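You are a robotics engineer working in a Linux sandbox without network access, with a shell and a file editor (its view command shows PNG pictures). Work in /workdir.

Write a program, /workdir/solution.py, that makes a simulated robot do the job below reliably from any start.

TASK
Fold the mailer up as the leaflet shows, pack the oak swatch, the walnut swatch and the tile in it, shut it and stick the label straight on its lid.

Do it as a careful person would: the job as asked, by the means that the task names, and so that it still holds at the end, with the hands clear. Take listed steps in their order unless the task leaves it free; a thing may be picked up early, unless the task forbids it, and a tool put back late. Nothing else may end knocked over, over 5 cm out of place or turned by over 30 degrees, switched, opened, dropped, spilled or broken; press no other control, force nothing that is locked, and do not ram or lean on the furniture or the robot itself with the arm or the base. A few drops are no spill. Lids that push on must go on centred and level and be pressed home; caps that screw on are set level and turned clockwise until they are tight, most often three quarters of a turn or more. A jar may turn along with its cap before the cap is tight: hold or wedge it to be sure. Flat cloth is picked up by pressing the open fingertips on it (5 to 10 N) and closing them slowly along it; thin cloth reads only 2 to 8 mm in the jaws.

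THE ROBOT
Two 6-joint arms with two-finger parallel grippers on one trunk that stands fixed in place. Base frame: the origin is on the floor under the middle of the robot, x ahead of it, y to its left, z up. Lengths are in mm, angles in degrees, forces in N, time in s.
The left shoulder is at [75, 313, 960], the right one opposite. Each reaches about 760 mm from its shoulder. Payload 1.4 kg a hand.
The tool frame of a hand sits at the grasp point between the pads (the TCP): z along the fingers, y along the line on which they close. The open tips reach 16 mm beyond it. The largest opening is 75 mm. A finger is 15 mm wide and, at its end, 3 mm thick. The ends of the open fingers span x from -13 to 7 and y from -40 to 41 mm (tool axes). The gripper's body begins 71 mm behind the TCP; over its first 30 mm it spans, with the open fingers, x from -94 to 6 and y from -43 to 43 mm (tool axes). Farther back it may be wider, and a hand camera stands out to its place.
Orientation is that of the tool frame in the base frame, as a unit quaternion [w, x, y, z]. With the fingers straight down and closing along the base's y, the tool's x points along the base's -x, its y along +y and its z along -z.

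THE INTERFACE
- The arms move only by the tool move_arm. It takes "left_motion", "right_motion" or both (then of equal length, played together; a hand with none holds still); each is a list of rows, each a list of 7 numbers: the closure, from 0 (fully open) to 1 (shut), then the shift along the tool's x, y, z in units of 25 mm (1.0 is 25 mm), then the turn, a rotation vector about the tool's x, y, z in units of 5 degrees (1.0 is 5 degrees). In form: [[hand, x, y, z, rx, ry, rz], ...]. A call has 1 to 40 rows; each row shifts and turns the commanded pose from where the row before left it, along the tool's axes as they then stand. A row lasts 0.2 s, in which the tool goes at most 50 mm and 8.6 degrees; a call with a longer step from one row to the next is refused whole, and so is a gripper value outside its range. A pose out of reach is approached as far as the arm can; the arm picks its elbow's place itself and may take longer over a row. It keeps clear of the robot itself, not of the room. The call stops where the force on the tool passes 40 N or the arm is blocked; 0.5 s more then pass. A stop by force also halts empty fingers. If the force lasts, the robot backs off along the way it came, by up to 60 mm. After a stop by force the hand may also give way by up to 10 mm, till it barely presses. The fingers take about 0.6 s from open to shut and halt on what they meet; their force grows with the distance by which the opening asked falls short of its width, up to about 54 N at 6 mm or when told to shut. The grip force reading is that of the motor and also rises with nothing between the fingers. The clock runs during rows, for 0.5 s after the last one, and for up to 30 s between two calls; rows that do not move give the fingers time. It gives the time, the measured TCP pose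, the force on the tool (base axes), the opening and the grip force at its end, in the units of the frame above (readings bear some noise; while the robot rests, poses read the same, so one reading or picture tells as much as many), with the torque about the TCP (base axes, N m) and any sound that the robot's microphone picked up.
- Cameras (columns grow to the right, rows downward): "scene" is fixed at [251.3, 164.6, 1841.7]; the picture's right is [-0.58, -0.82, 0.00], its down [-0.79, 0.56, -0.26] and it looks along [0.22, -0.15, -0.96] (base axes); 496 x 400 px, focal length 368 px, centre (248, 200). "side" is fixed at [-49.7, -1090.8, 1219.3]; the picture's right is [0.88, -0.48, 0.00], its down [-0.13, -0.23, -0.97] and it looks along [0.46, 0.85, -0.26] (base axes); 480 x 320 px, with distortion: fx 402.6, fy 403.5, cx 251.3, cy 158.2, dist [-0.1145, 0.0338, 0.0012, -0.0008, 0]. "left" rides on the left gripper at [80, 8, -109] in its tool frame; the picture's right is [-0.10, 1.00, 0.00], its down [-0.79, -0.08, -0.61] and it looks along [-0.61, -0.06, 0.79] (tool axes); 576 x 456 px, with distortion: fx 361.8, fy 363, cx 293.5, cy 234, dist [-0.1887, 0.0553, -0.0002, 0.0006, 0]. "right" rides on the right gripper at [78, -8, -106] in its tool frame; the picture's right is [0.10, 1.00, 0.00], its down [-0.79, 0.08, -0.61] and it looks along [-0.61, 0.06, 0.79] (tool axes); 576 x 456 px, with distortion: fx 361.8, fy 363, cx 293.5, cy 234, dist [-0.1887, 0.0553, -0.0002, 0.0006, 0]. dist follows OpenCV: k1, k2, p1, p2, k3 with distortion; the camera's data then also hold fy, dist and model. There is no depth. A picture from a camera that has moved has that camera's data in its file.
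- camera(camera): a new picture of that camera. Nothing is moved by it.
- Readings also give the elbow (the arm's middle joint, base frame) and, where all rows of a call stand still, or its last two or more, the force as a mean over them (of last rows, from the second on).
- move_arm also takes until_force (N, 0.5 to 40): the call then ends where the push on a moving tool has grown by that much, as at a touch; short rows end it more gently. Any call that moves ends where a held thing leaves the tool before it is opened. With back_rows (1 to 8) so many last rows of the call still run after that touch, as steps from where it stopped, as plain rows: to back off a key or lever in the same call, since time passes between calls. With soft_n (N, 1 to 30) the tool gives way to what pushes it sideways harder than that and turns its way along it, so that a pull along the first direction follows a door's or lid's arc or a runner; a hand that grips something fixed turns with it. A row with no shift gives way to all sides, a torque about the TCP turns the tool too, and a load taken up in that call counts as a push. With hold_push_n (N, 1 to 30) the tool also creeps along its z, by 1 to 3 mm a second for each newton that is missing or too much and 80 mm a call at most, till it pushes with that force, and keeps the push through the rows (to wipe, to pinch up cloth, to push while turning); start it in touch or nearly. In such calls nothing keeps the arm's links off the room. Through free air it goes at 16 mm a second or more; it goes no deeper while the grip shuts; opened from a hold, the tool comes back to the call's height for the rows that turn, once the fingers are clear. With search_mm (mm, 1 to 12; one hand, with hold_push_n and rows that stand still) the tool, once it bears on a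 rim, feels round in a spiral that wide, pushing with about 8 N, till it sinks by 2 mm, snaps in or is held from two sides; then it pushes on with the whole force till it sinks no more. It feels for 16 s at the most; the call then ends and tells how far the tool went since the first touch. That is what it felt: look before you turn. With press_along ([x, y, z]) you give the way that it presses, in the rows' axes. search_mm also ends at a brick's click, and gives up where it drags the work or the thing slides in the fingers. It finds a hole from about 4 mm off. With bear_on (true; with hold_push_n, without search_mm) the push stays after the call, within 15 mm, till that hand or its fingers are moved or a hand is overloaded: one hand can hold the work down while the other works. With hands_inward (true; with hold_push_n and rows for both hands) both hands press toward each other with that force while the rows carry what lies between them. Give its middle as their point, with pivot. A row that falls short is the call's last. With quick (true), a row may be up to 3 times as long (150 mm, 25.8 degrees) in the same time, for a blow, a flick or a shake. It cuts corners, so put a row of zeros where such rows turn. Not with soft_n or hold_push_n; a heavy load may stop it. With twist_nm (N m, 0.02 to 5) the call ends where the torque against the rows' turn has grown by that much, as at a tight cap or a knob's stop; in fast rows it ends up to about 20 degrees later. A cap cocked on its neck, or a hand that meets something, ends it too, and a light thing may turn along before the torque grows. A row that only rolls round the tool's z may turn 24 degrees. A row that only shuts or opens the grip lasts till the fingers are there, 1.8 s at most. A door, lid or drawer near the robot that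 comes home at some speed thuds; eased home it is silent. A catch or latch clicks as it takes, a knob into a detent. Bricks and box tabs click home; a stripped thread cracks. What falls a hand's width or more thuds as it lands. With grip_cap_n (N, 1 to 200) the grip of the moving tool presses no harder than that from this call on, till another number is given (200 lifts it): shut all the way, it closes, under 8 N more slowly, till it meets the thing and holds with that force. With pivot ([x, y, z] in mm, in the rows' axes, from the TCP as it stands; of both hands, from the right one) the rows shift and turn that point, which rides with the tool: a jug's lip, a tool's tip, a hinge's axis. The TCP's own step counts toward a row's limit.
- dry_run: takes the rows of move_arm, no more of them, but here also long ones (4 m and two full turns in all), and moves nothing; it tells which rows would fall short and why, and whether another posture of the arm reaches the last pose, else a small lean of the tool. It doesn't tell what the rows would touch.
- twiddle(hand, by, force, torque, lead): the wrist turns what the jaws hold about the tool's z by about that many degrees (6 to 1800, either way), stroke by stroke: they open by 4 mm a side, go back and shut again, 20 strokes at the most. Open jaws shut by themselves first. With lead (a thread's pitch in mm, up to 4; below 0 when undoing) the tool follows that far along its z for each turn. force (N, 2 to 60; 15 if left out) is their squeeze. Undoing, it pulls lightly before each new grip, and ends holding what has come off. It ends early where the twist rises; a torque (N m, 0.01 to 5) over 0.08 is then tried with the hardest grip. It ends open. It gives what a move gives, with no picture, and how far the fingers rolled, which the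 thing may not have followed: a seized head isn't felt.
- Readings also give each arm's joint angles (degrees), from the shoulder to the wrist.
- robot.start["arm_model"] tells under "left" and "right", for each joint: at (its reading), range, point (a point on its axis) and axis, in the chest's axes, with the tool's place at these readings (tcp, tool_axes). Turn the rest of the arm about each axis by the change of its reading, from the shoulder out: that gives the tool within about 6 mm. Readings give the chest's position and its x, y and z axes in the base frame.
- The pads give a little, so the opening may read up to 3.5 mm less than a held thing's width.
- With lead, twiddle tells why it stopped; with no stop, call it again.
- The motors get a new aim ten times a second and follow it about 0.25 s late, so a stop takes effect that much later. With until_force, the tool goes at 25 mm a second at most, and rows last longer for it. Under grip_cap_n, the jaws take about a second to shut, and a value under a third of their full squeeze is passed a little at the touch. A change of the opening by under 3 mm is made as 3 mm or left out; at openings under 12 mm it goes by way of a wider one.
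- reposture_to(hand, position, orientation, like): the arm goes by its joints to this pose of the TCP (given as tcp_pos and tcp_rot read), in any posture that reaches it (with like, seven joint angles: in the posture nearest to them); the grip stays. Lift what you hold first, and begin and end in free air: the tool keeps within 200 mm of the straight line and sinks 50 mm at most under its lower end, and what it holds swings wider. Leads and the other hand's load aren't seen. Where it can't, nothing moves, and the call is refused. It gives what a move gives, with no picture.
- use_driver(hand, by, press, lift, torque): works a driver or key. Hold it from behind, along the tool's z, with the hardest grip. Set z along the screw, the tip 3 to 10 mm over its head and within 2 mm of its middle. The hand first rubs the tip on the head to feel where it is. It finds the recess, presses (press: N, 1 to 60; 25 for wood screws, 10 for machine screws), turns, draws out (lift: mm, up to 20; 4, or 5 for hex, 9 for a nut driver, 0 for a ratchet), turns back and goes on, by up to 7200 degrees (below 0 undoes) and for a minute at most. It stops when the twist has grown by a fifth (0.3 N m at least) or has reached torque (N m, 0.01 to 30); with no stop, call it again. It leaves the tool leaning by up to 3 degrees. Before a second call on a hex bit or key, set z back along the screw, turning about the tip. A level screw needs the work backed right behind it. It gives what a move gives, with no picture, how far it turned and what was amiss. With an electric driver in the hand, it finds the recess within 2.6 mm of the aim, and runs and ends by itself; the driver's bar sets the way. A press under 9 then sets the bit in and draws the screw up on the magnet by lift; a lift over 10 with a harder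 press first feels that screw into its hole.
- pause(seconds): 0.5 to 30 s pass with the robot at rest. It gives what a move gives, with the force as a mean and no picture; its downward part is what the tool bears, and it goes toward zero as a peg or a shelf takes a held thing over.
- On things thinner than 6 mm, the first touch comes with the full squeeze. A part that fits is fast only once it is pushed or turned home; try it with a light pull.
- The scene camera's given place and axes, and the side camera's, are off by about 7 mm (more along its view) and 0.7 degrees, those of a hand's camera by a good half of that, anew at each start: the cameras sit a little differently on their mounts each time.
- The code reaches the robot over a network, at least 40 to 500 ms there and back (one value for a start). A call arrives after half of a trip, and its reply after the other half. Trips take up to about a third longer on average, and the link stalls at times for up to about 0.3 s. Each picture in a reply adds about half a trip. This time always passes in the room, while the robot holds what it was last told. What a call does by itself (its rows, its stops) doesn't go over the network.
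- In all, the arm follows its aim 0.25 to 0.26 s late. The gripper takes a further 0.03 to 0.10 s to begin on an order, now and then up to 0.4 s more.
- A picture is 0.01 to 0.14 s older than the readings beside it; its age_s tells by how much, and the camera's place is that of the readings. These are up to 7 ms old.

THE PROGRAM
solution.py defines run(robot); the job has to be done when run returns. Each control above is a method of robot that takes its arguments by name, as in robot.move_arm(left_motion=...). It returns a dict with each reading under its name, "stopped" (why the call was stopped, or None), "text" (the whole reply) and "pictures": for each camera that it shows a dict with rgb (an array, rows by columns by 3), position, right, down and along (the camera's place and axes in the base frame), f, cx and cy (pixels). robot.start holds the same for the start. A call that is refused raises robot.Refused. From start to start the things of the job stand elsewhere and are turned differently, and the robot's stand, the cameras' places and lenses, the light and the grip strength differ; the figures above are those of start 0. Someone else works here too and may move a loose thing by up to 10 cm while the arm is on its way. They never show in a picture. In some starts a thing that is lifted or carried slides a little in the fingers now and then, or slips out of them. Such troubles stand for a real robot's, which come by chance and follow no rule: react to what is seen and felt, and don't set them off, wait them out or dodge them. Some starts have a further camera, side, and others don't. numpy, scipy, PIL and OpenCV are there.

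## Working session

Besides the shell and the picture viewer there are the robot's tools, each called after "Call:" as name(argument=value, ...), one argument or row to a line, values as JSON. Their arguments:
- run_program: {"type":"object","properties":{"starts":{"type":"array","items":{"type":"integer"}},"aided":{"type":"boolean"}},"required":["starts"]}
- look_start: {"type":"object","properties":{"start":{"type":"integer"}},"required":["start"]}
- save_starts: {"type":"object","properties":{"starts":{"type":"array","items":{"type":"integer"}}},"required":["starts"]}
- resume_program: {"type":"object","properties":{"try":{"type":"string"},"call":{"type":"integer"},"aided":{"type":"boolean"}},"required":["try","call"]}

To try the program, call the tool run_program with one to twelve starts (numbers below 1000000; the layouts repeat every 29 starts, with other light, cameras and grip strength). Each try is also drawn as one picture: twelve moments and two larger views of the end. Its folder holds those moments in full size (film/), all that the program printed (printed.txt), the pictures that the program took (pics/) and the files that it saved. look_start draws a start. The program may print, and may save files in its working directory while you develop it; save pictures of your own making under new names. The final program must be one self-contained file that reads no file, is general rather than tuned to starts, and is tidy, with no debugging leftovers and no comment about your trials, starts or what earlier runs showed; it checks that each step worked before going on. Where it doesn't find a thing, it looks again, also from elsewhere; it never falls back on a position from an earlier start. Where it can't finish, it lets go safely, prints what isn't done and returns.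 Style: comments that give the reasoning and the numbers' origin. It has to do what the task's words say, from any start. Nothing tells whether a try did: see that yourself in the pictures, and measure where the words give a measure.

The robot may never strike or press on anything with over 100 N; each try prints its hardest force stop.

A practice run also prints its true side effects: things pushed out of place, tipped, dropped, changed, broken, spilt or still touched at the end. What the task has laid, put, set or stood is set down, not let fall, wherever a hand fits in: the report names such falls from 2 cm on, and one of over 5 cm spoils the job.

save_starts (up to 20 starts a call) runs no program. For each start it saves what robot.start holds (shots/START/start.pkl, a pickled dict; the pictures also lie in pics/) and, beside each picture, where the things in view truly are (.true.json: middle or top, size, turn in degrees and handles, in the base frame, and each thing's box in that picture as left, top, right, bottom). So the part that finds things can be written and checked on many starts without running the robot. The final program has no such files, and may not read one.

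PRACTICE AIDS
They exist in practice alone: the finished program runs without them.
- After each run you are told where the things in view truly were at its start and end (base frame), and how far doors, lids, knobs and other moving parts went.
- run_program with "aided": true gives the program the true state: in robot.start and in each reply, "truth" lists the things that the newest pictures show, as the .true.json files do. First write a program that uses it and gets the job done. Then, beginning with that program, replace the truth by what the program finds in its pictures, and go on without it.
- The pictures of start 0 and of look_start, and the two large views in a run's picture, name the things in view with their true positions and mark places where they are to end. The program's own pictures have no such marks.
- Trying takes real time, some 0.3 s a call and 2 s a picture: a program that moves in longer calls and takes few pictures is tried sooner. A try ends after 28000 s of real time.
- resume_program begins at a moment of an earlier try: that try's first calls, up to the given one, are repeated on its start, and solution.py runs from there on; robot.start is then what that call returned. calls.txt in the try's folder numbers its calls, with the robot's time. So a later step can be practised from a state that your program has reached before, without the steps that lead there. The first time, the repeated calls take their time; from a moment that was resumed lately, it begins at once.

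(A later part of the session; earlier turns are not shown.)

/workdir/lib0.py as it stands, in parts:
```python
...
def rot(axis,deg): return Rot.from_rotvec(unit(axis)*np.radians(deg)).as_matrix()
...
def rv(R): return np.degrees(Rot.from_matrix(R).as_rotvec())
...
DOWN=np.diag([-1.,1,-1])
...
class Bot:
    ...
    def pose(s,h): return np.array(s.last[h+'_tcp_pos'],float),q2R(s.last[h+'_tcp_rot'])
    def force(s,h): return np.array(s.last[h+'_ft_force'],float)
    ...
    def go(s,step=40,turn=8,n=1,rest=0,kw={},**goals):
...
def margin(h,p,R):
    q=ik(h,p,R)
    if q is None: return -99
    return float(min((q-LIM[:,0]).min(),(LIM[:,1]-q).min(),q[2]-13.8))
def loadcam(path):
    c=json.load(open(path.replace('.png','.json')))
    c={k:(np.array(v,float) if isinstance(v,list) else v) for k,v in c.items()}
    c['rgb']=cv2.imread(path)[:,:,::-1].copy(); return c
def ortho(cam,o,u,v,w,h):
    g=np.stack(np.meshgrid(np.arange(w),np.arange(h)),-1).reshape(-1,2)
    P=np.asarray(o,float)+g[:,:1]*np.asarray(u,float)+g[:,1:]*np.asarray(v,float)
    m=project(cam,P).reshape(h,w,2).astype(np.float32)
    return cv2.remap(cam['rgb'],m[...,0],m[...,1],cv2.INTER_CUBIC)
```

View /workdir/v/a.png

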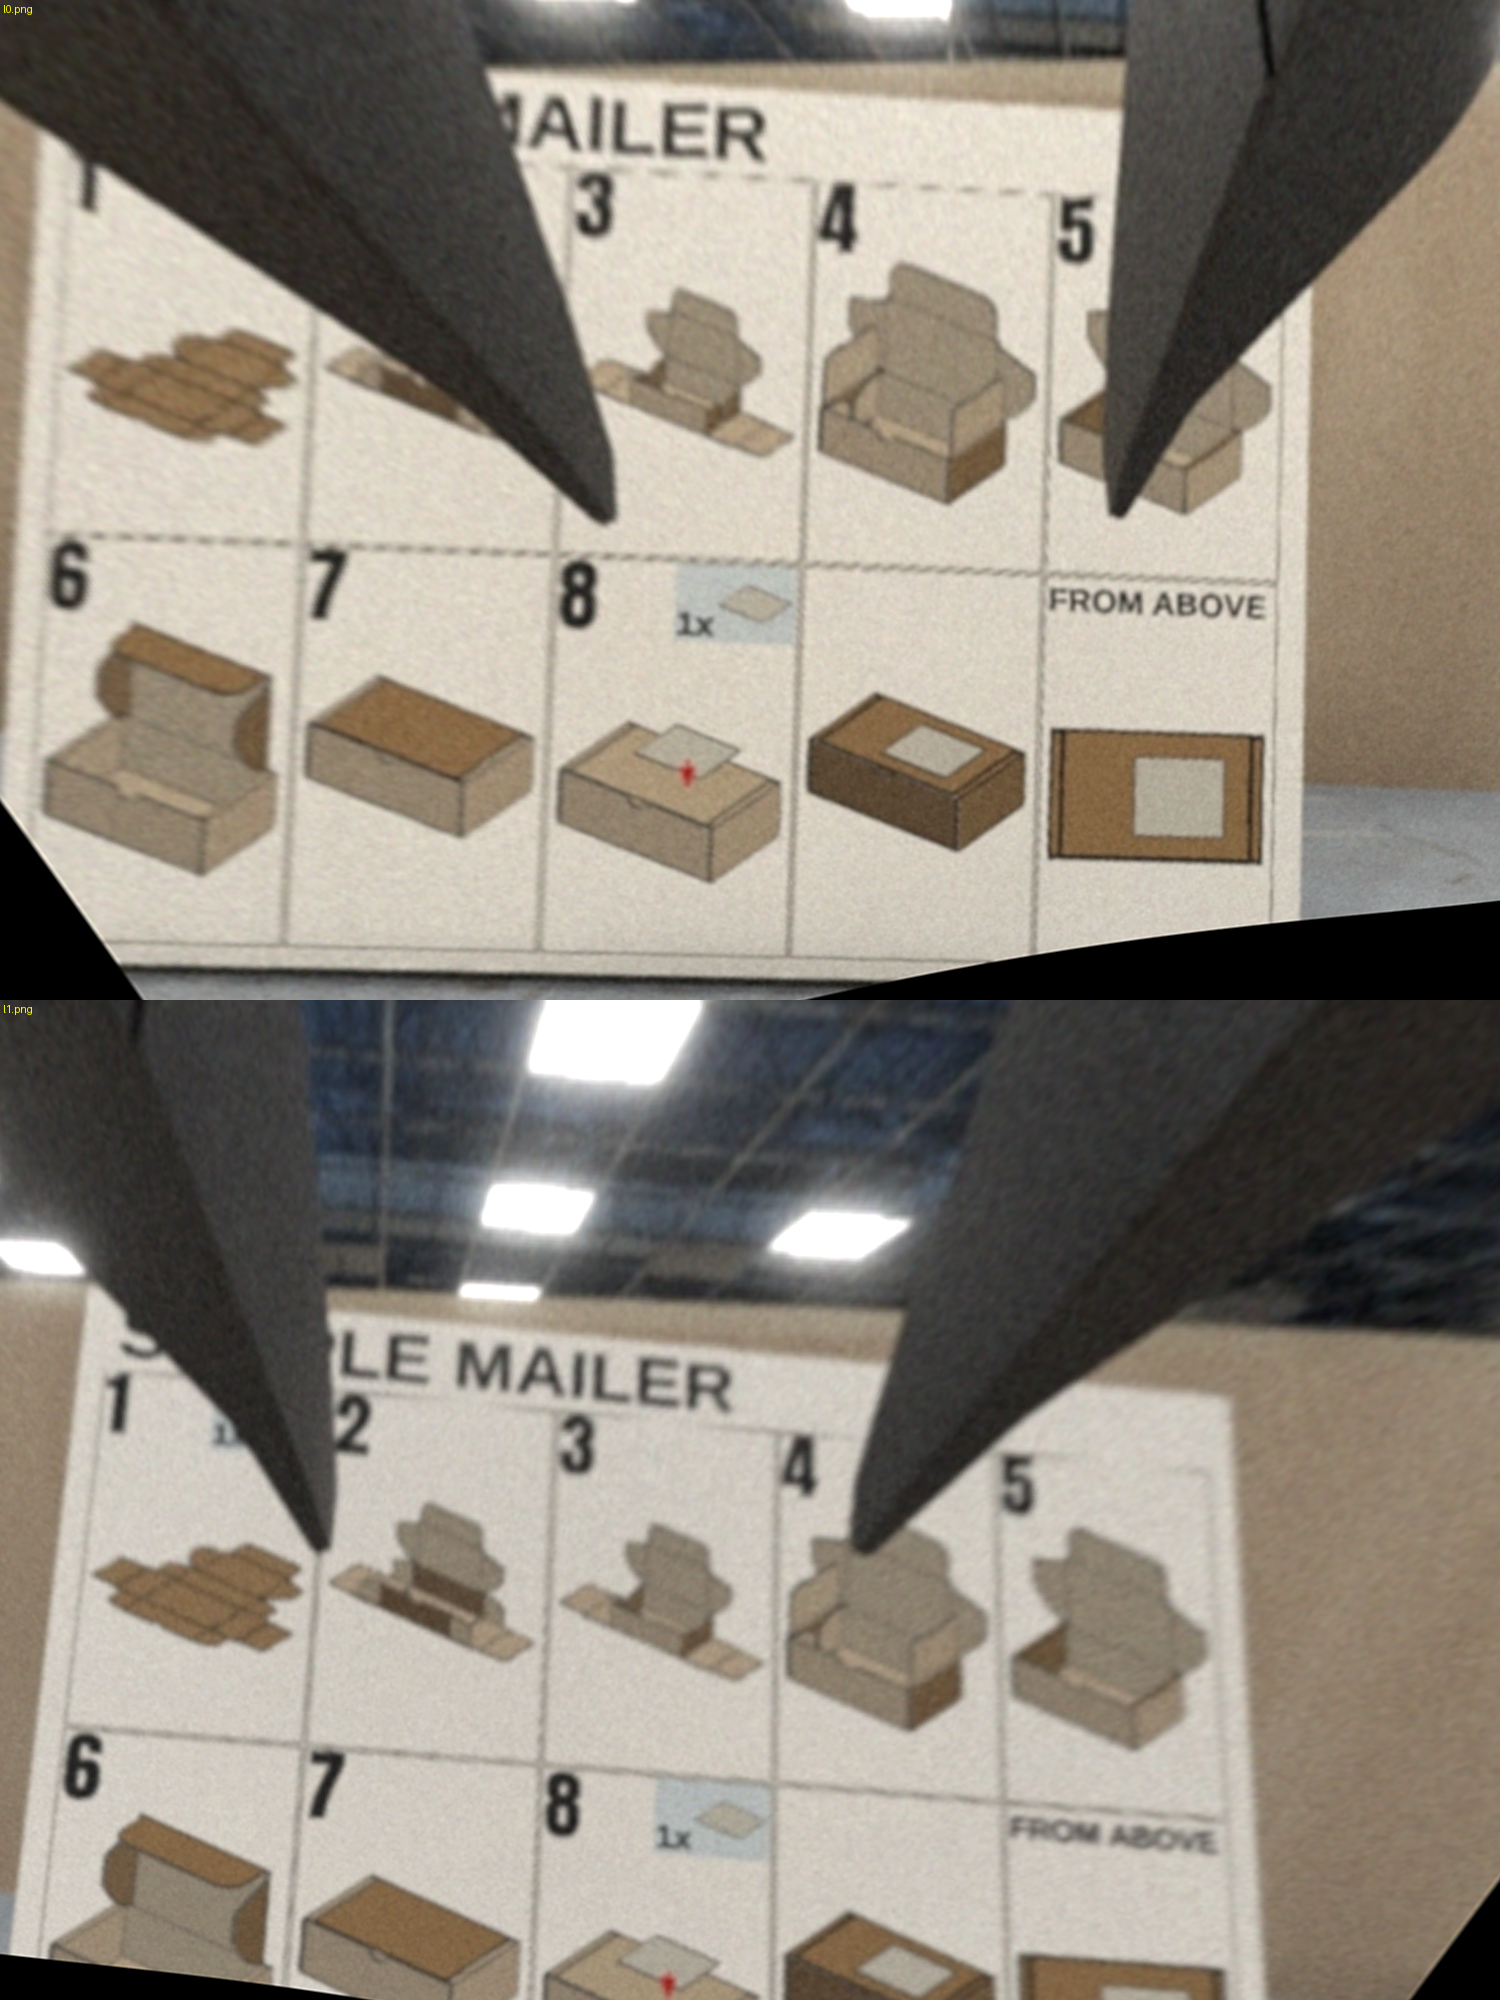

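```bash
cd /workdir; python3 -c "
from lib0 import *
from collections import defaultdict
D=defaultdict(list)
for s in range(29):
  for c in ['scene']:
    T={x['name']:x for x in json.load(open('shots/%d/pics/000_%s.true.json'%(s,c)))['things']}
    m=T['mailer']; o=np.array(m['centre']); R=rot(Z,m['yaw'])
    for n,t in T.items():
      if n.startswith('mailer '):
        for k in ('centre','pivot','top'):
          if k in t: D[n,k].append(R.T@(np.array(t[k])-o))
        if 'handles' in t: D[n,'h'].append(R.T@(np.array(t['handles'][0])-o))
    if 'label feeder' in T: print(s,T['label feeder'], rot(Z,-T['label']['yaw'])@(np.array(T['label feeder']['centre'])-T['label']['centre']))
for k in sorted(D): print(k,len(D[k]),np.mean(D[k],0),np.std(D[k],0))
ims=[]
for s in range(29):
  c=loadcam('shots/%d/pics/000_scene.png'%s)
  T={x['name']:x for x in json.load(open('shots/%d/pics/000_scene.true.json'%(s)))['things']}
  m=T['mailer']; o=np.array(m['centre']); R=rot(Z,m['yaw'])
  ims.append(ortho(c,o+R@[-260,320,2],R@[2,0,0],R@[0,-2,0],260,240))
ims+=[ims[0]*0]
cv2.imwrite('v/a.png',np.vstack([np.hstack(ims[i*6:i*6+6]) for i in range(5)])[:,:,::-1])
"
```

```text
2 {'name': 'label feeder', 'centre': [348.0, -301.0, 777.0], 'size': [120.0, 118.0, 75.0], 'yaw': -69.0, 'tilt': 0, 'foot_top_z': [740.0, 815.0], 'box': [336, 286, 395, 342]} [ -0.7  48.5 -38. ]
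4 {'name': 'label feeder', 'centre': [349.0, -335.0, 777.0], 'size': [120.0, 118.0, 75.0], 'yaw': -86.0, 'tilt': 0, 'foot_top_z': [740.0, 815.0], 'box': [354, 215, 418, 274]} [  0.4  48.1 -38. ]
6 {'name': 'label feeder', 'centre': [506.0, -442.0, 777.0], 'size': [120.0, 118.0, 75.0], 'yaw': -99.0, 'tilt': 0, 'foot_top_z': [740.0, 815.0], 'box': [226, 47, 269, 96]} [ -0.4  47.5 -38. ]
11 {'name': 'label feeder', 'centre': [520.0, -336.0, 777.0], 'size': [120.0, 118.0, 75.0], 'yaw': -110.0, 'tilt': 0, 'foot_top_z': [740.0, 815.0], 'box': [378, 282, 445, 343]} [ -0.4  47.8 -38. ]
12 {'name': 'label feeder', 'centre': [458.0, -363.0, 777.0], 'size': [120.0, 118.0, 75.0], 'yaw': -112.0, 'tilt': 0, 'foot_top_z': [740.0, 815.0], 'box': [360, 149, 417, 193]} [  0.2  47.5 -38. ]
23 {'name': 'label feeder', 'centre': [378.0, -382.0, 777.0], 'size': [120.0, 118.0, 75.0], 'yaw': -90.0, 'tilt': 0, 'foot_top_z': [740.0, 815.0], 'box': [260, 94, 282, 116]} [  0.  48. -38.]
25 {'name': 'label feeder', 'centre': [424.0, -331.0, 777.0], 'size': [120.0, 118.0, 75.0], 'yaw': -120.0, 'tilt': 0, 'foot_top_z': [740.0, 815.0], 'box': [327, 154, 381, 209]} [ -0.2  48.4 -38. ]
('mailer back wall', 'centre') 19 [ 0.2 88.1  0. ] [0.5 0.3 0. ]
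('mailer back wall', 'pivot') 19 [-0.  56.3  0. ] [0.4 0.3 0. ]
('mailer front wall', 'centre') 20 [  0.1 -87.8   0. ] [0.7 0.3 0. ]
('mailer front wall', 'pivot') 20 [  0.1 -56.6   0. ] [0.6 0.4 0. ]
('mailer inside', 'top') 29 [0.1 4.  2. ] [0.4 0.3 0. ]
('mailer left back ear', 'centre') 18 [-114.9   86.5    0. ] [0.5 0.7 0. ]
('mailer left back ear', 'h') 18 [-134.5   82.5    0. ] [0.5 0.8 0. ]
('mailer left back ear', 'pivot') 18 [-89.9  88.4   0. ] [0.5 0.6 0. ]
('mailer left front ear', 'centre') 24 [-115.   -86.7    0. ] [0.6 0.7 0. ]
('mailer left front ear', 'h') 24 [-134.5  -82.9    0. ] [0.6 0.9 0. ]
('mailer left front ear', 'pivot') 24 [-89.8 -88.9   0. ] [0.6 0.6 0. ]
('mailer left inner wall', 'centre') 19 [-194.   -0.    0.] [0.3 1.  0. ]
('mailer left inner wall', 'h') 19 [-217.4   -0.1    0. ] [0.4 1.1 0. ]
('mailer left inner wall', 'pivot') 19 [-163.1   -0.1    0. ] [0.3 0.9 0. ]
('mailer left lid wing', 'centre') 12 [-105.2  174.5    0. ] [1.1 0.7 0. ]
('mailer left lid wing', 'h') 12 [-128.1  186.1    0. ] [1.  0.8 0. ]
('mailer left lid wing', 'pivot') 12 [-82.2 172.6   0. ] [0.9 0.7 0. ]
('mailer left outer wall', 'centre') 24 [-125.    -0.1    0. ] [0.3 0.8 0. ]
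('mailer left outer wall', 'pivot') 24 [-93.3  -0.2   0. ] [0.4 0.6 0. ]
('mailer left wall top', 'centre') 22 [-159.8   -0.2    0. ] [0.4 0.9 0. ]
('mailer left wall top', 'pivot') 22 [-156.3   -0.     0. ] [0.4 0.9 0. ]
('mailer lid', 'centre') 6 [  0.  174.7   0. ] [0.8 0.3 0. ]
('mailer lid', 'pivot') 6 [  0.  119.7   0. ] [0.7 0.4 0. ]
('mailer right back ear', 'centre') 17 [115.   86.7   0. ] [0.5 0.5 0. ]
('mailer right back ear', 'h') 17 [134.5  82.9   0. ] [0.5 0.7 0. ]
('mailer right back ear', 'pivot') 17 [89.9 89.   0. ] [0.5 0.6 0. ]
('mailer right front ear', 'centre') 22 [115.1 -86.6   0. ] [0.5 0.7 0. ]
('mailer right front ear', 'h') 22 [134.5 -82.7   0. ] [0.6 0.6 0. ]
('mailer right front ear', 'pivot') 22 [ 90.  -88.9   0. ] [0.6 0.6 0. ]
('mailer right inner wall', 'centre') 19 [194.2  -0.    0. ] [0.4 0.9 0. ]
('mailer right inner wall', 'h') 19 [217.4  -0.1   0. ] [0.3 1.2 0. ]
('mailer right inner wall', 'pivot') 19 [163.1   0.    0. ] [0.2 0.9 0. ]
('mailer right lid wing', 'centre') 9 [105.3 175.1   0. ] [0.7 0.6 0. ]
('mailer right lid wing', 'h') 9 [127.8 186.3   0. ] [0.7 0.6 0. ]
('mailer right lid wing', 'pivot') 9 [ 81.8 172.9   0. ] [0.6 0.5 0. ]
('mailer right outer wall', 'centre') 20 [125.   0.   0.] [0.4 0.6 0. ]
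('mailer right outer wall', 'pivot') 20 [93.4  0.   0. ] [0.4 0.6 0. ]
('mailer right wall top', 'centre') 21 [159.9   0.1   0. ] [0.4 0.8 0. ]
('mailer right wall top', 'pivot') 21 [156.4   0.1   0. ] [0.3 0.8 0. ]
('mailer tuck flap', 'centre') 5 [  0.1 257.5   0. ] [1.3 0.2 0. ]
('mailer tuck flap', 'h') 5 [  0.  277.5   0. ] [1.3 0.2 0. ]
('mailer tuck flap', 'pivot') 5 [  0.  229.2   0. ] [1.4 0.4 0. ]
```

View /workdir/v/a.png

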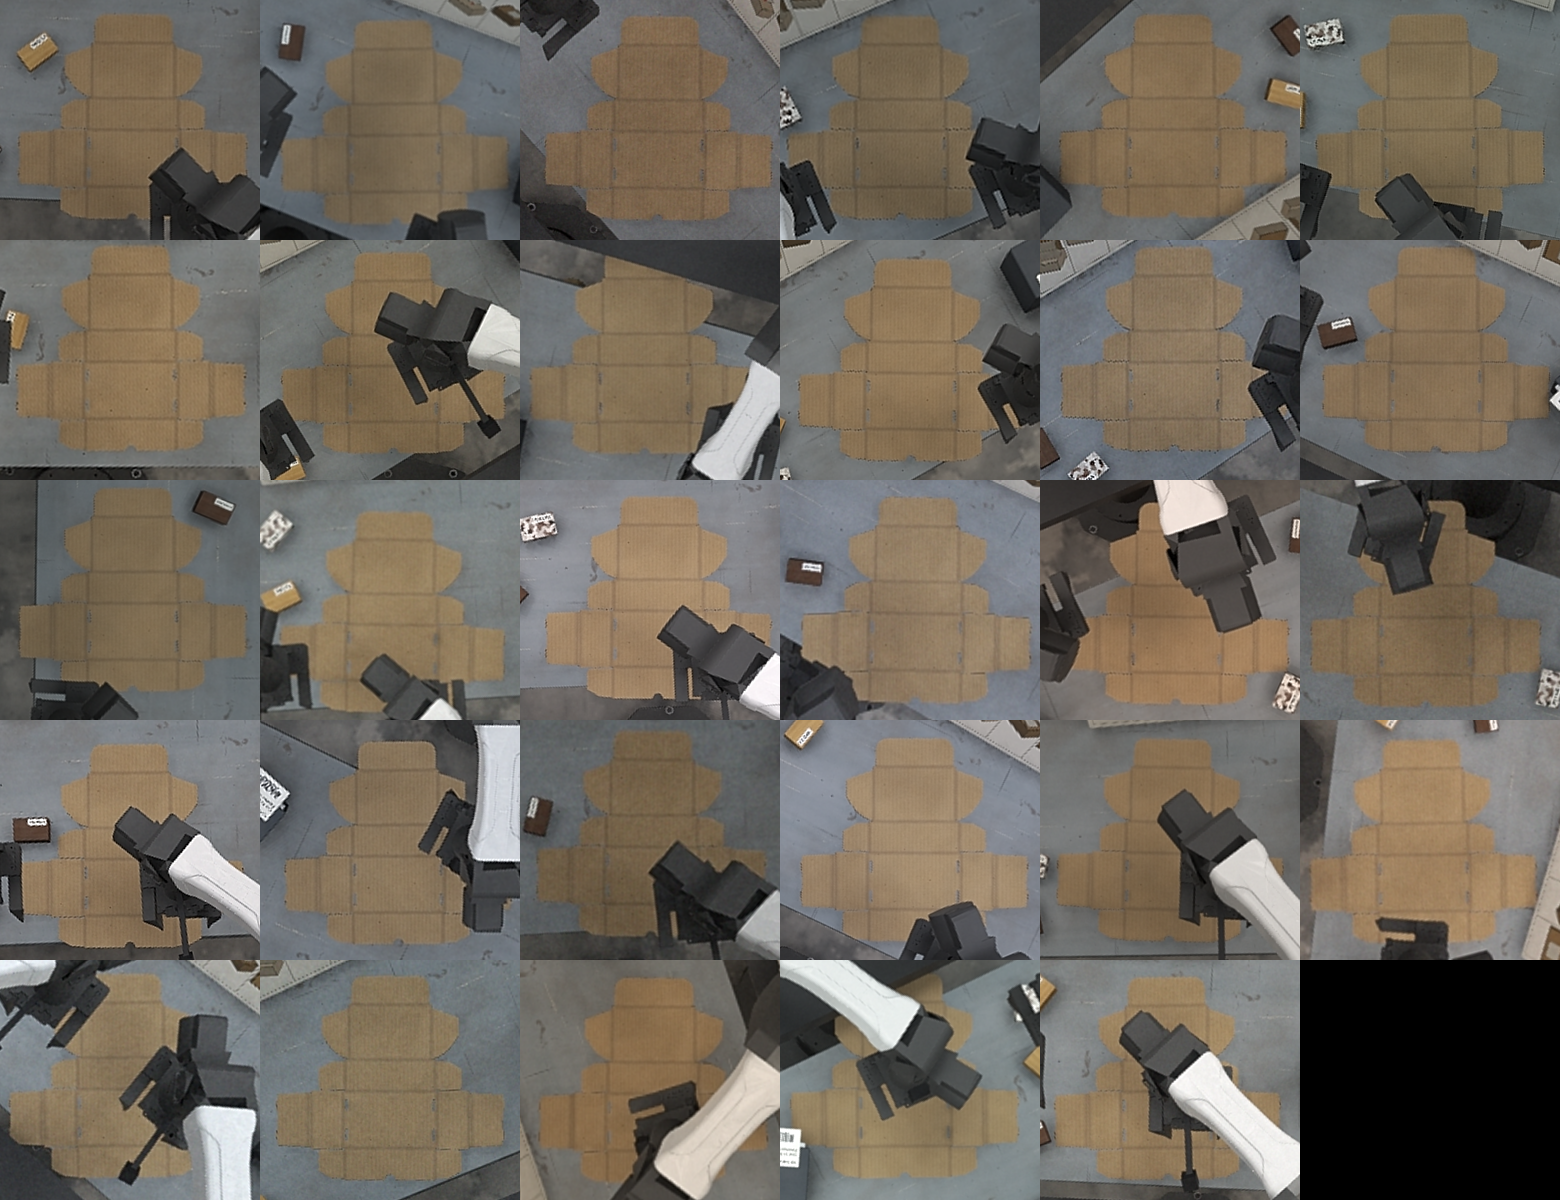

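```bash
cd /workdir; cat > avg.py <<'EOF'
from lib0 import *
S=3.0
def feat(im):
    f=im.astype(np.float32)+1; return np.clip((f[...,0]-f[...,2])/(f[...,0]+f[...,2])/0.3,0,1)
def get(s,M=None,sc=1):
  c=loadcam('shots/%d/pics/000_scene.png'%s)
  T={x['name']:x for x in json.load(open('shots/%d/pics/000_scene.true.json'%(s)))['things']}
  m=T['mailer']; o=np.array(m['centre']); R=rot(Z,m['yaw'])
  return ortho(c,o+R@[-260,320,2],R@[1/sc,0,0],R@[0,-1/sc,0],int(520*sc),int(480*sc))
ref=feat(get(25)); out=[]
for s in (25,2,4,6,9,10,11,15,21,23,12,3,0,14):
    im=get(s); W=np.eye(3,dtype=np.float32)
    mask=(cv2.erode((im.sum(2)>190).astype(np.uint8),np.ones((15,15))))
    try: cc,W=cv2.findTransformECC(ref,feat(im),W,cv2.MOTION_HOMOGRAPHY,(3,100,1e-6),mask,5)
    except Exception as e: print(s,'fail'); continue
    print(s,cc)
    K=np.diag([S,S,1]); big=cv2.warpPerspective(get(s,sc=S),K@W@np.linalg.inv(K),(int(520*S),int(480*S)),flags=cv2.INTER_LINEAR|cv2.WARP_INVERSE_MAP).astype(np.float32)
    big*=np.array([170,135,90])/big[900:1000,700:860].mean((0,1)); out.append(big)
A=np.median(out,0); np.save('v/avg.npy',A)
A=np.clip(A+1.0*(A-cv2.GaussianBlur(A,(0,0),6)),0,255).astype(np.uint8)
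for x in range(-260,260,20):
    cv2.line(A,(int((x+260)*S),0),(int((x+260)*S),12),(255,255,0)); cv2.putText(A,str(x),(int((x+260)*S)-10,28),0,.4,(255,255,0))
for y in range(-140,320,20):
    cv2.putText(A,'- '+str(y),(0,int((320-y)*S)+4),0,.4,(255,255,0))
cv2.imwrite('v/a.png',A[:,:,::-1])
EOF
python3 avg.py
```

```text
25 1.000000034003299
2 0.9916605428971313
4 0.9579199488641288
6 0.9759487444355713
9 0.9933338822715264
10 0.9954202051017286
11 0.9887779867786176
15 0.9919936079273518
21 0.9664356396915201
23 0.9758667260974001
12 0.9918913447815758
3 0.9961611845811401
0 0.9653765037151718
14 0.9299466042154996
```

View /workdir/v/a.png

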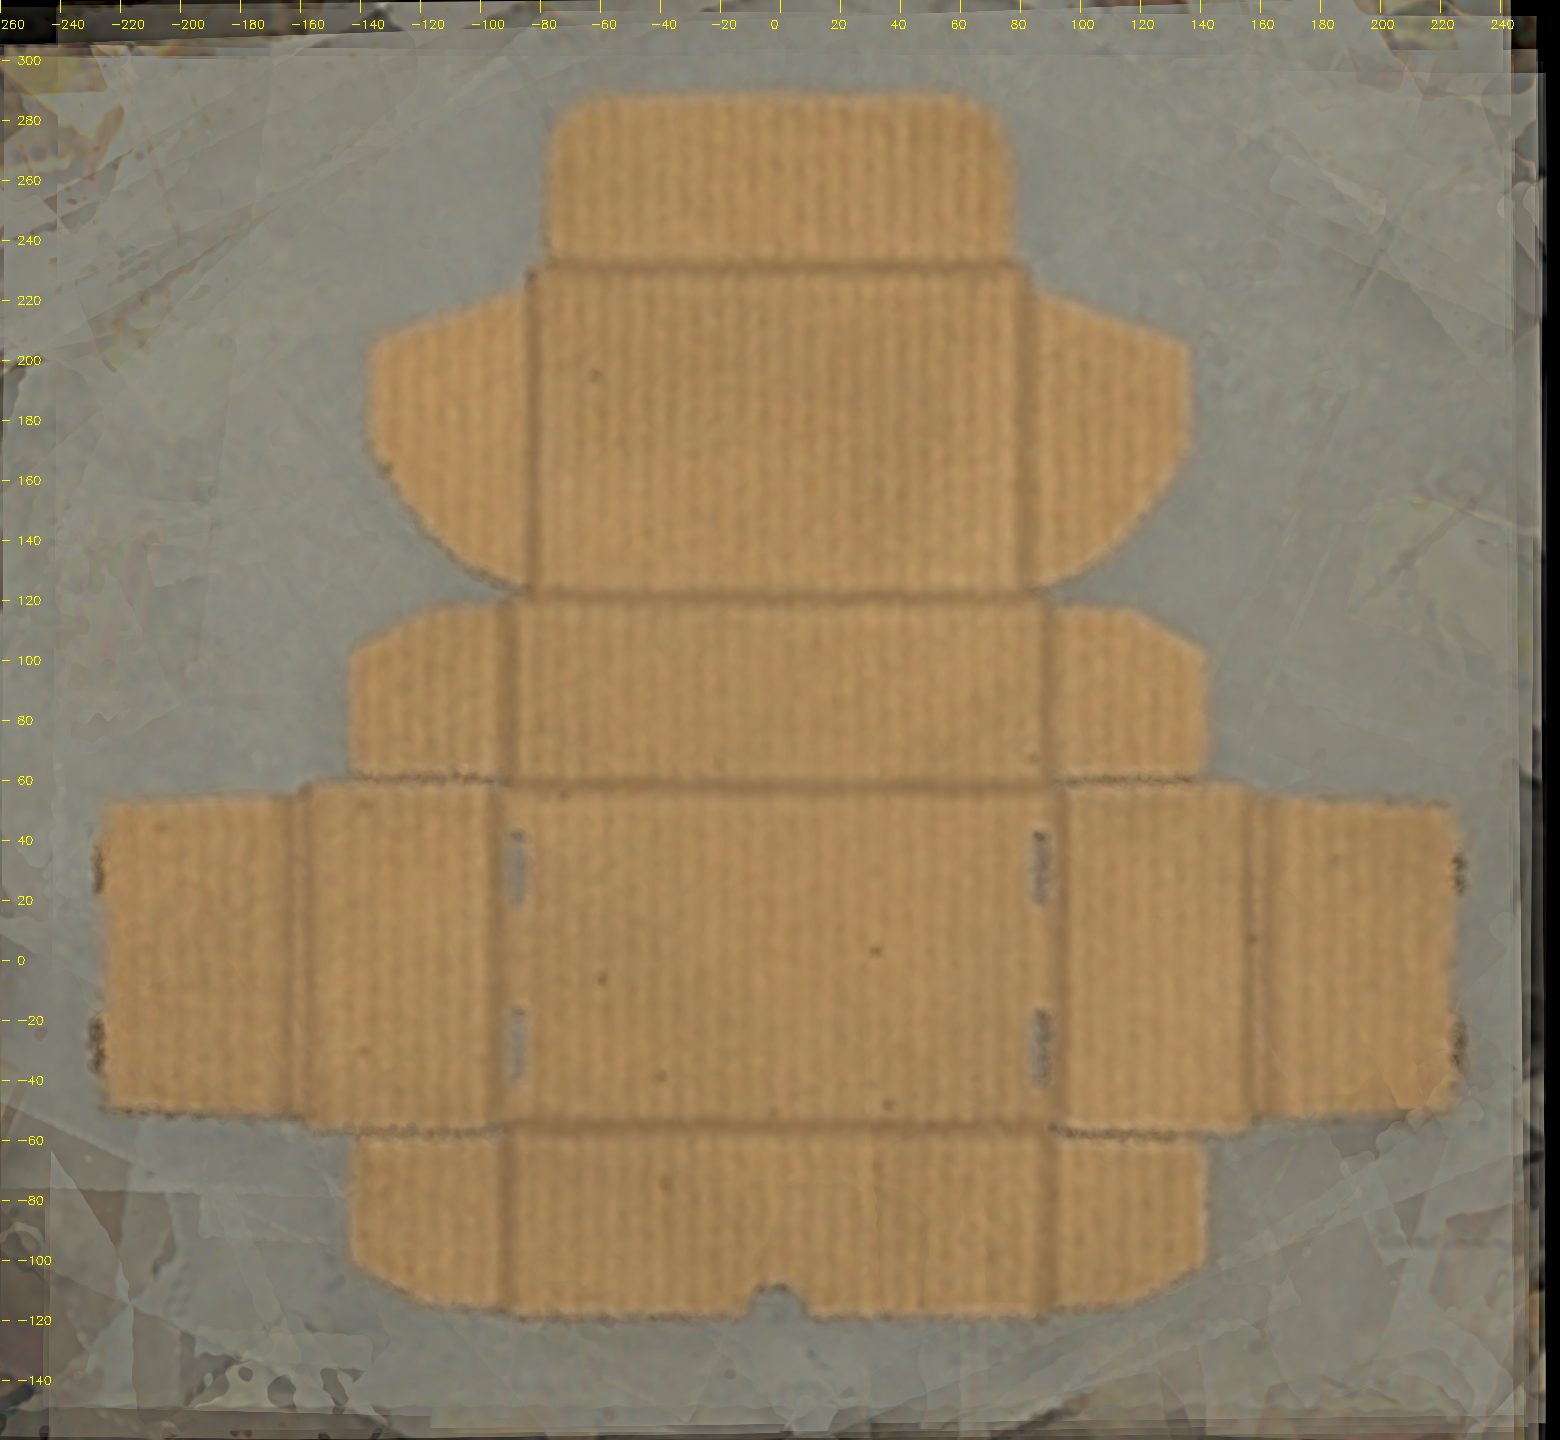

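```bash
cd /workdir; cat >> lib0.py <<'EOF'
def T(az,tilt,roll=0): return rot(Z,az)@rot(Y,-tilt)@DOWN@rot(Z,roll)
def TT(fwd,side,yaw=0):
    """fingers down closing along base y, yawed, tipped forward by fwd and toward +y by side"""
    return rot(Z,yaw)@rot(X,side)@rot(Y,-fwd)@DOWN
SHORT={'mailer front wall':'F','mailer back wall':'B','mailer right front ear':'RFe','mailer left front ear':'LFe','mailer right back ear':'RBe','mailer left back ear':'LBe','mailer right outer wall':'Ro','mailer left outer wall':'Lo','mailer right wall top':'Rt','mailer left wall top':'Lt','mailer right inner wall':'Ri','mailer left inner wall':'Li','mailer lid':'lid','mailer tuck flap':'tuck','mailer right lid wing':'Rw','mailer left lid wing':'Lw'}
def things(r):
    t=r.get('truth',[])
    if isinstance(t,dict): t=t.get('things',[])
    return {x['name']:x for x in t}
def angles(r):
    t=things(r); m=t.get('mailer')
    return ' '.join('%s=%g'%(SHORT[n],x['now']) for n,x in sorted(t.items()) if n in SHORT)+(' | M %s %s %s'%(m['centre'],m['yaw'],m['tilt']) if m else '')
TIP=np.array([-3,0,16.])
def tip(p,R,g=1): return (np.asarray(p,float)-R@TIP,R,g)
def show1(b,h,tag=''):
    p,R=b.pose(h); c,C=b.cmd[h]
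    print(tag,h[0],'t',b.last['t'],'tip',p+R@TIP,'err',p+R@TIP-c-C@TIP,'rerr',rv(R@C.T),'F',b.force(h),'op',b.last[h+'_opening'],b.last['stopped'] or '',b.last.get('sound',''),angles(b.last))
EOF
cat > e2.py <<'EOF'
def run(robot):
    b=Bot(robot)
    m=things(robot.start)['mailer']; o=np.array(m['centre']); o[2]=740; M=rot(Z,m['yaw'])
    W=lambda u,v,z: o+M@[u,v,z]
    RL=T(-30,10); RR=TT(10,35)
    print(margin('left',*tip(W(-40,0,0),RL)[:2]),margin('right',*tip(W(240,0,0),RR)[:2]))
    b.go(right=tip(W(260,0,150),RR))
    b.go(left=tip(W(-40,0,100),RL)); robot.camera(camera='left')
    for z in (30,20,10,5,0,-5,-10,-15,-20):
        b.go(left=tip(W(-40,0,z),RL),rest=2); show1(b,'left','z%d'%z)
    b.go(right=tip(W(245,0,40),RR)); robot.camera(camera='right')
    for z in (20,10,5,0,-5,-10):
        b.go(right=tip(W(245,0,z),RR),rest=2); show1(b,'right','z%d'%z)
    robot.camera(camera='right')
    for u,z in ((235,-5),(225,-5),(215,-5),(210,-3),(210,3),(210,10),(205,20),(195,30),(180,45)):
        b.go(right=tip(W(u,0,z),RR),rest=2); robot.camera(camera='right'); show1(b,'right','u%d z%d'%(u,z))
    robot.camera(camera='side')
    b.go(right=tip(W(260,0,50),RR),rest=2); r=robot.camera(camera='right'); print(angles(r)); show1(b,'right','away')
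    print(b.last['text'])
EOF
cat lib0.py e2.py > solution.py
```

```text
(no output)
```

Call:
run_program(
  starts=[0],
  aided=true,
)

```text
start 0: the program ran to its end; ended at 39 s after 42 calls; force stops 0; side effects: fs box is still touched; picture: runs/004_start0/film.png
truly, at the start (base frame, mm): mailer middle [438.0, -3.0, 741.0], turned -88.0 degrees; oak swatch middle [640.0, 194.0, 748.0], turned 129.0 degrees; mailer inside top [442.0, -2.0, 743.0], turned -88.0 degrees; walnut swatch middle [683.0, 360.0, 748.0], turned 10.0 degrees; tile middle [446.0, 298.0, 748.0], turned 61.0 degrees; label middle [642.0, -330.0, 815.0], turned -105.0 degrees; mailer front wall middle [350.0, -5.0, 741.0], turned to -0.0 degrees (shut 90.0, open 0.0); mailer right front ear middle [355.0, -120.0, 741.0], turned to -0.0 degrees (shut 90.0, open 0.0); mailer left front ear middle [348.0, 110.0, 741.0], turned to -0.0 degrees (shut 90.0, open 0.0); mailer right outer wall middle [442.0, -127.0, 741.0], turned to -0.0 degrees (shut 90.0, open 0.0); mailer right wall top middle [443.0, -162.0, 741.0], turned to 0.0 degrees (shut 90.0, open 0.0); mailer right inner wall middle [444.0, -197.0, 741.0], turned to 0.0 degrees (shut 90.0, open 0.0); mailer left outer wall middle [434.0, 122.0, 741.0], turned to -0.0 degrees (shut 90.0, open 0.0); mailer back wall middle [526.0, 0.0, 741.0], turned to -0.0 degrees (shut 90.0, open 0.0); mailer right back ear middle [528.0, -115.0, 741.0], turned to 0.0 degrees (shut 90.0, open 0.0); mailer left wall top middle [433.0, 157.0, 741.0], turned to 0.0 degrees (shut 90.0, open 0.0)
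truly, at the end (base frame, mm): mailer middle [438.0, -2.0, 741.0], turned -88.0 degrees; oak swatch middle [640.0, 194.0, 748.0], turned 129.0 degrees; mailer inside top [442.0, -2.0, 743.0], turned -88.0 degrees; walnut swatch middle [683.0, 360.0, 748.0], turned 10.0 degrees; tile middle [446.0, 298.0, 748.0], turned 61.0 degrees; label middle [642.0, -330.0, 815.0], turned -105.0 degrees; mailer left outer wall middle [434.0, 123.0, 742.0], turned to 0.0 degrees (shut 90.0, open 0.0); mailer front wall middle [350.0, -5.0, 741.0], turned to 0.0 degrees (shut 90.0, open 0.0); mailer right inner wall middle [444.0, -196.0, 742.0], turned to 0.0 degrees (shut 90.0, open 0.0); mailer back wall middle [526.0, 0.0, 741.0], turned to 0.0 degrees (shut 90.0, open 0.0); mailer left front ear middle [348.0, 110.0, 742.0], turned to 0.0 degrees (shut 90.0, open 0.0); mailer left back ear middle [521.0, 115.0, 742.0], turned to 0.0 degrees (shut 90.0, open 0.0); mailer right wall top middle [443.0, -162.0, 742.0], turned to 0.0 degrees (shut 90.0, open 0.0); mailer left wall top middle [433.0, 157.0, 742.0], turned to -0.0 degrees (shut 90.0, open 0.0); mailer right outer wall middle [442.0, -127.0, 741.0], turned to 0.0 degrees (shut 90.0, open 0.0); mailer left inner wall middle [432.0, 192.0, 742.0], turned to -0.0 degrees (shut 90.0, open 0.0)
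truly, parts that move: mailer front wall turns from 90 (shut) to 0 (open) degrees: -0 at the start, -0 to -0 on the way, 0 at the end; mailer right front ear turns from 90 (shut) to 0 (open) degrees: -0 at the start, -0 to -0 on the way, 0 at the end; mailer left front ear turns from 90 (shut) to 0 (open) degrees: -0 at the start, -0 to -0 on the way, 0 at the end; mailer right outer wall turns from 90 (shut) to 0 (open) degrees: -0 at the start, -0 to -0 on the way, 0 at the end; mailer right wall top turns from 90 (shut) to 0 (open) degrees: 0 at the start, 0 to 0 on the way, 0 at the end; mailer right inner wall turns from 90 (shut) to 0 (open) degrees: 0 at the start, 0 to 0 on the way, 0 at the end; mailer left outer wall turns from 90 (shut) to 0 (open) degrees: -0 at the start, -0 to -0 on the way, 0 at the end; mailer back wall turns from 90 (shut) to 0 (open) degrees: -0 at the start, -0 to -0 on the way, 0 at the end
0.9  745.1] err [  7.4 -13.   10.1] rerr [-2.1 -1.  -0.8] F [ 0.4 -5.9  6.9] op 0.0   B=0 F=0 LBe=0 LFe=0 Lo=0 Lt=-0 RBe=0 Ri=-0 Ro=0 Rt=-0 | M [438.0, -3.0, 741.0] -88.0 0
u210 z-3 r t 30.3 tip [ 453.1 -226.3  745.2] err [  7.7 -13.4   8.2] rerr [-2.2 -1.  -0.7] F [ 0.3 -4.6  6.1] op 0.0   B=0 F=0 LBe=0 LFe=0 Lo=0 Lt=-0 RBe=0 Ri=0 Ro=0 Rt=-0 | M [438.0, -2.0, 741.0] -88.0 0
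u210 z3 r t 31.6 tip [ 453.1 -226.3  745.5] err [  7.7 -13.4   2.5] rerr [-2.2 -1.  -0.7] F [ 2.5 -4.2  2.4] op 0.0   B=0 F=0 LBe=0 LFe=0 Lo=0 Lt=-0 RBe=0 Ri=0 Ro=0 Rt=-0 | M [438.0, -2.0, 741.0] -88.0 0
u210 z10 r t 33.0 tip [ 451.5 -226.1  745.8] err [  6.2 -13.2  -4.2] rerr [-2.2 -0.7 -0.7] F [ 3.2 -4.5 -0.5] op 0.0   B=0 F=0 LBe=0 LFe=0 Lo=0 Lt=-0 RBe=0 Ri=0 Ro=0 Rt=-0 | M [438.0, -2.0, 741.0] -88.0 0
u205 z20 r t 34.3 tip [ 447.8 -210.7  756.5] err [ 2.6 -2.8 -3.5] rerr [-1.3 -0.3  0.2] F [ 1.9  0.6 -0.8] op 0.0   B=0 F=0 LBe=0 LFe=0 Lo=0 Lt=-0 RFe=0 Ri=0 Ro=0 Rt=0 | M [438.0, -2.0, 741.0] -88.0 0
u195 z30 r t 35.6 tip [ 445.3 -200.9  765.8] err [ 0.5 -3.  -4.2] rerr [-0.9  0.   0.1] F [ 2.1 -0.6 -0.6] op 0.0   B=0 F=0 LBe=0 LFe=0 Lo=0 Lt=-0 RFe=0 Ri=0 Ro=0 Rt=0 | M [438.0, -2.0, 741.0] -88.0 0
u180 z45 r t 37.0 tip [ 445.4 -182.3  782.9] err [ 1.2  0.6 -2.1] rerr [-0.3 -0.2  0.2] F [1.6 1.2 0. ] op 0.0   B=0 F=0 LBe=0 LFe=0 Lo=0 Lt=-0 RFe=0 Ri=0 Ro=0 Rt=0 | M [438.0, -2.0, 741.0] -88.0 0
B=0 F=0 LBe=0 LFe=0 Li=-0 Lo=0 Lt=-0 Ri=0 Ro=0 Rt=0 | M [438.0, -2.0, 741.0] -88.0 0
away r t 38.8 tip [ 448.4 -262.6  790.1] err [1.4 0.3 0.1] rerr [-0.5  0.  -0. ] F [-2.6 -0.2  0.9] op 0.0   B=0 F=0 LBe=0 LFe=0 Li=-0 Lo=0 Lt=-0 Ri=0 Ro=0 Rt=0 | M [438.0, -2.0, 741.0] -88.0 0
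t: 38.8
left_tcp_pos: [432.8, 40.4, 758.2]
left_tcp_rot: [0.087, 0.257, 0.962, -0.023]
left_ft_force: [-2.4, 0.8, 9.0]
left_mean force: [-2.65, 2.28, 8.87]
left_ft_torque: [0.0, -0.02, 0.02]
left_opening: 0.0
left_finger_force: 41.7
left_joint angles: [34.7, 53.0, 0.0, 78.3, 38.4, 90.9, 4.8]
left_elbow: [249.9, 169.1, 1118.9]
right_tcp_pos: [442.7, -271.2, 802.7]
right_tcp_rot: [0.083, 0.026, 0.951, 0.295]
right_ft_force: [-2.6, -0.2, 0.9]
right_mean force: [-3.24, 1.14, 0.6]
right_ft_torque: [-0.05, -0.01, 0.01]
right_opening: 0.0
right_finger_force: 41.2
right_joint angles: [-9.8, 39.9, 0.0, 98.9, 35.8, 54.6, -4.9]
right_elbow: [247.2, -332.0, 1163.0]
right joints allow a turn about the tool's z of: [130.0, -110.0]
chest position: [-0.1, -0.1, 959.9]
chest axes: [[1.0, 0.0, 0.0002], [0.0, 1.0, 0.0], [-0.0002, 0.0, 1.0]]
```

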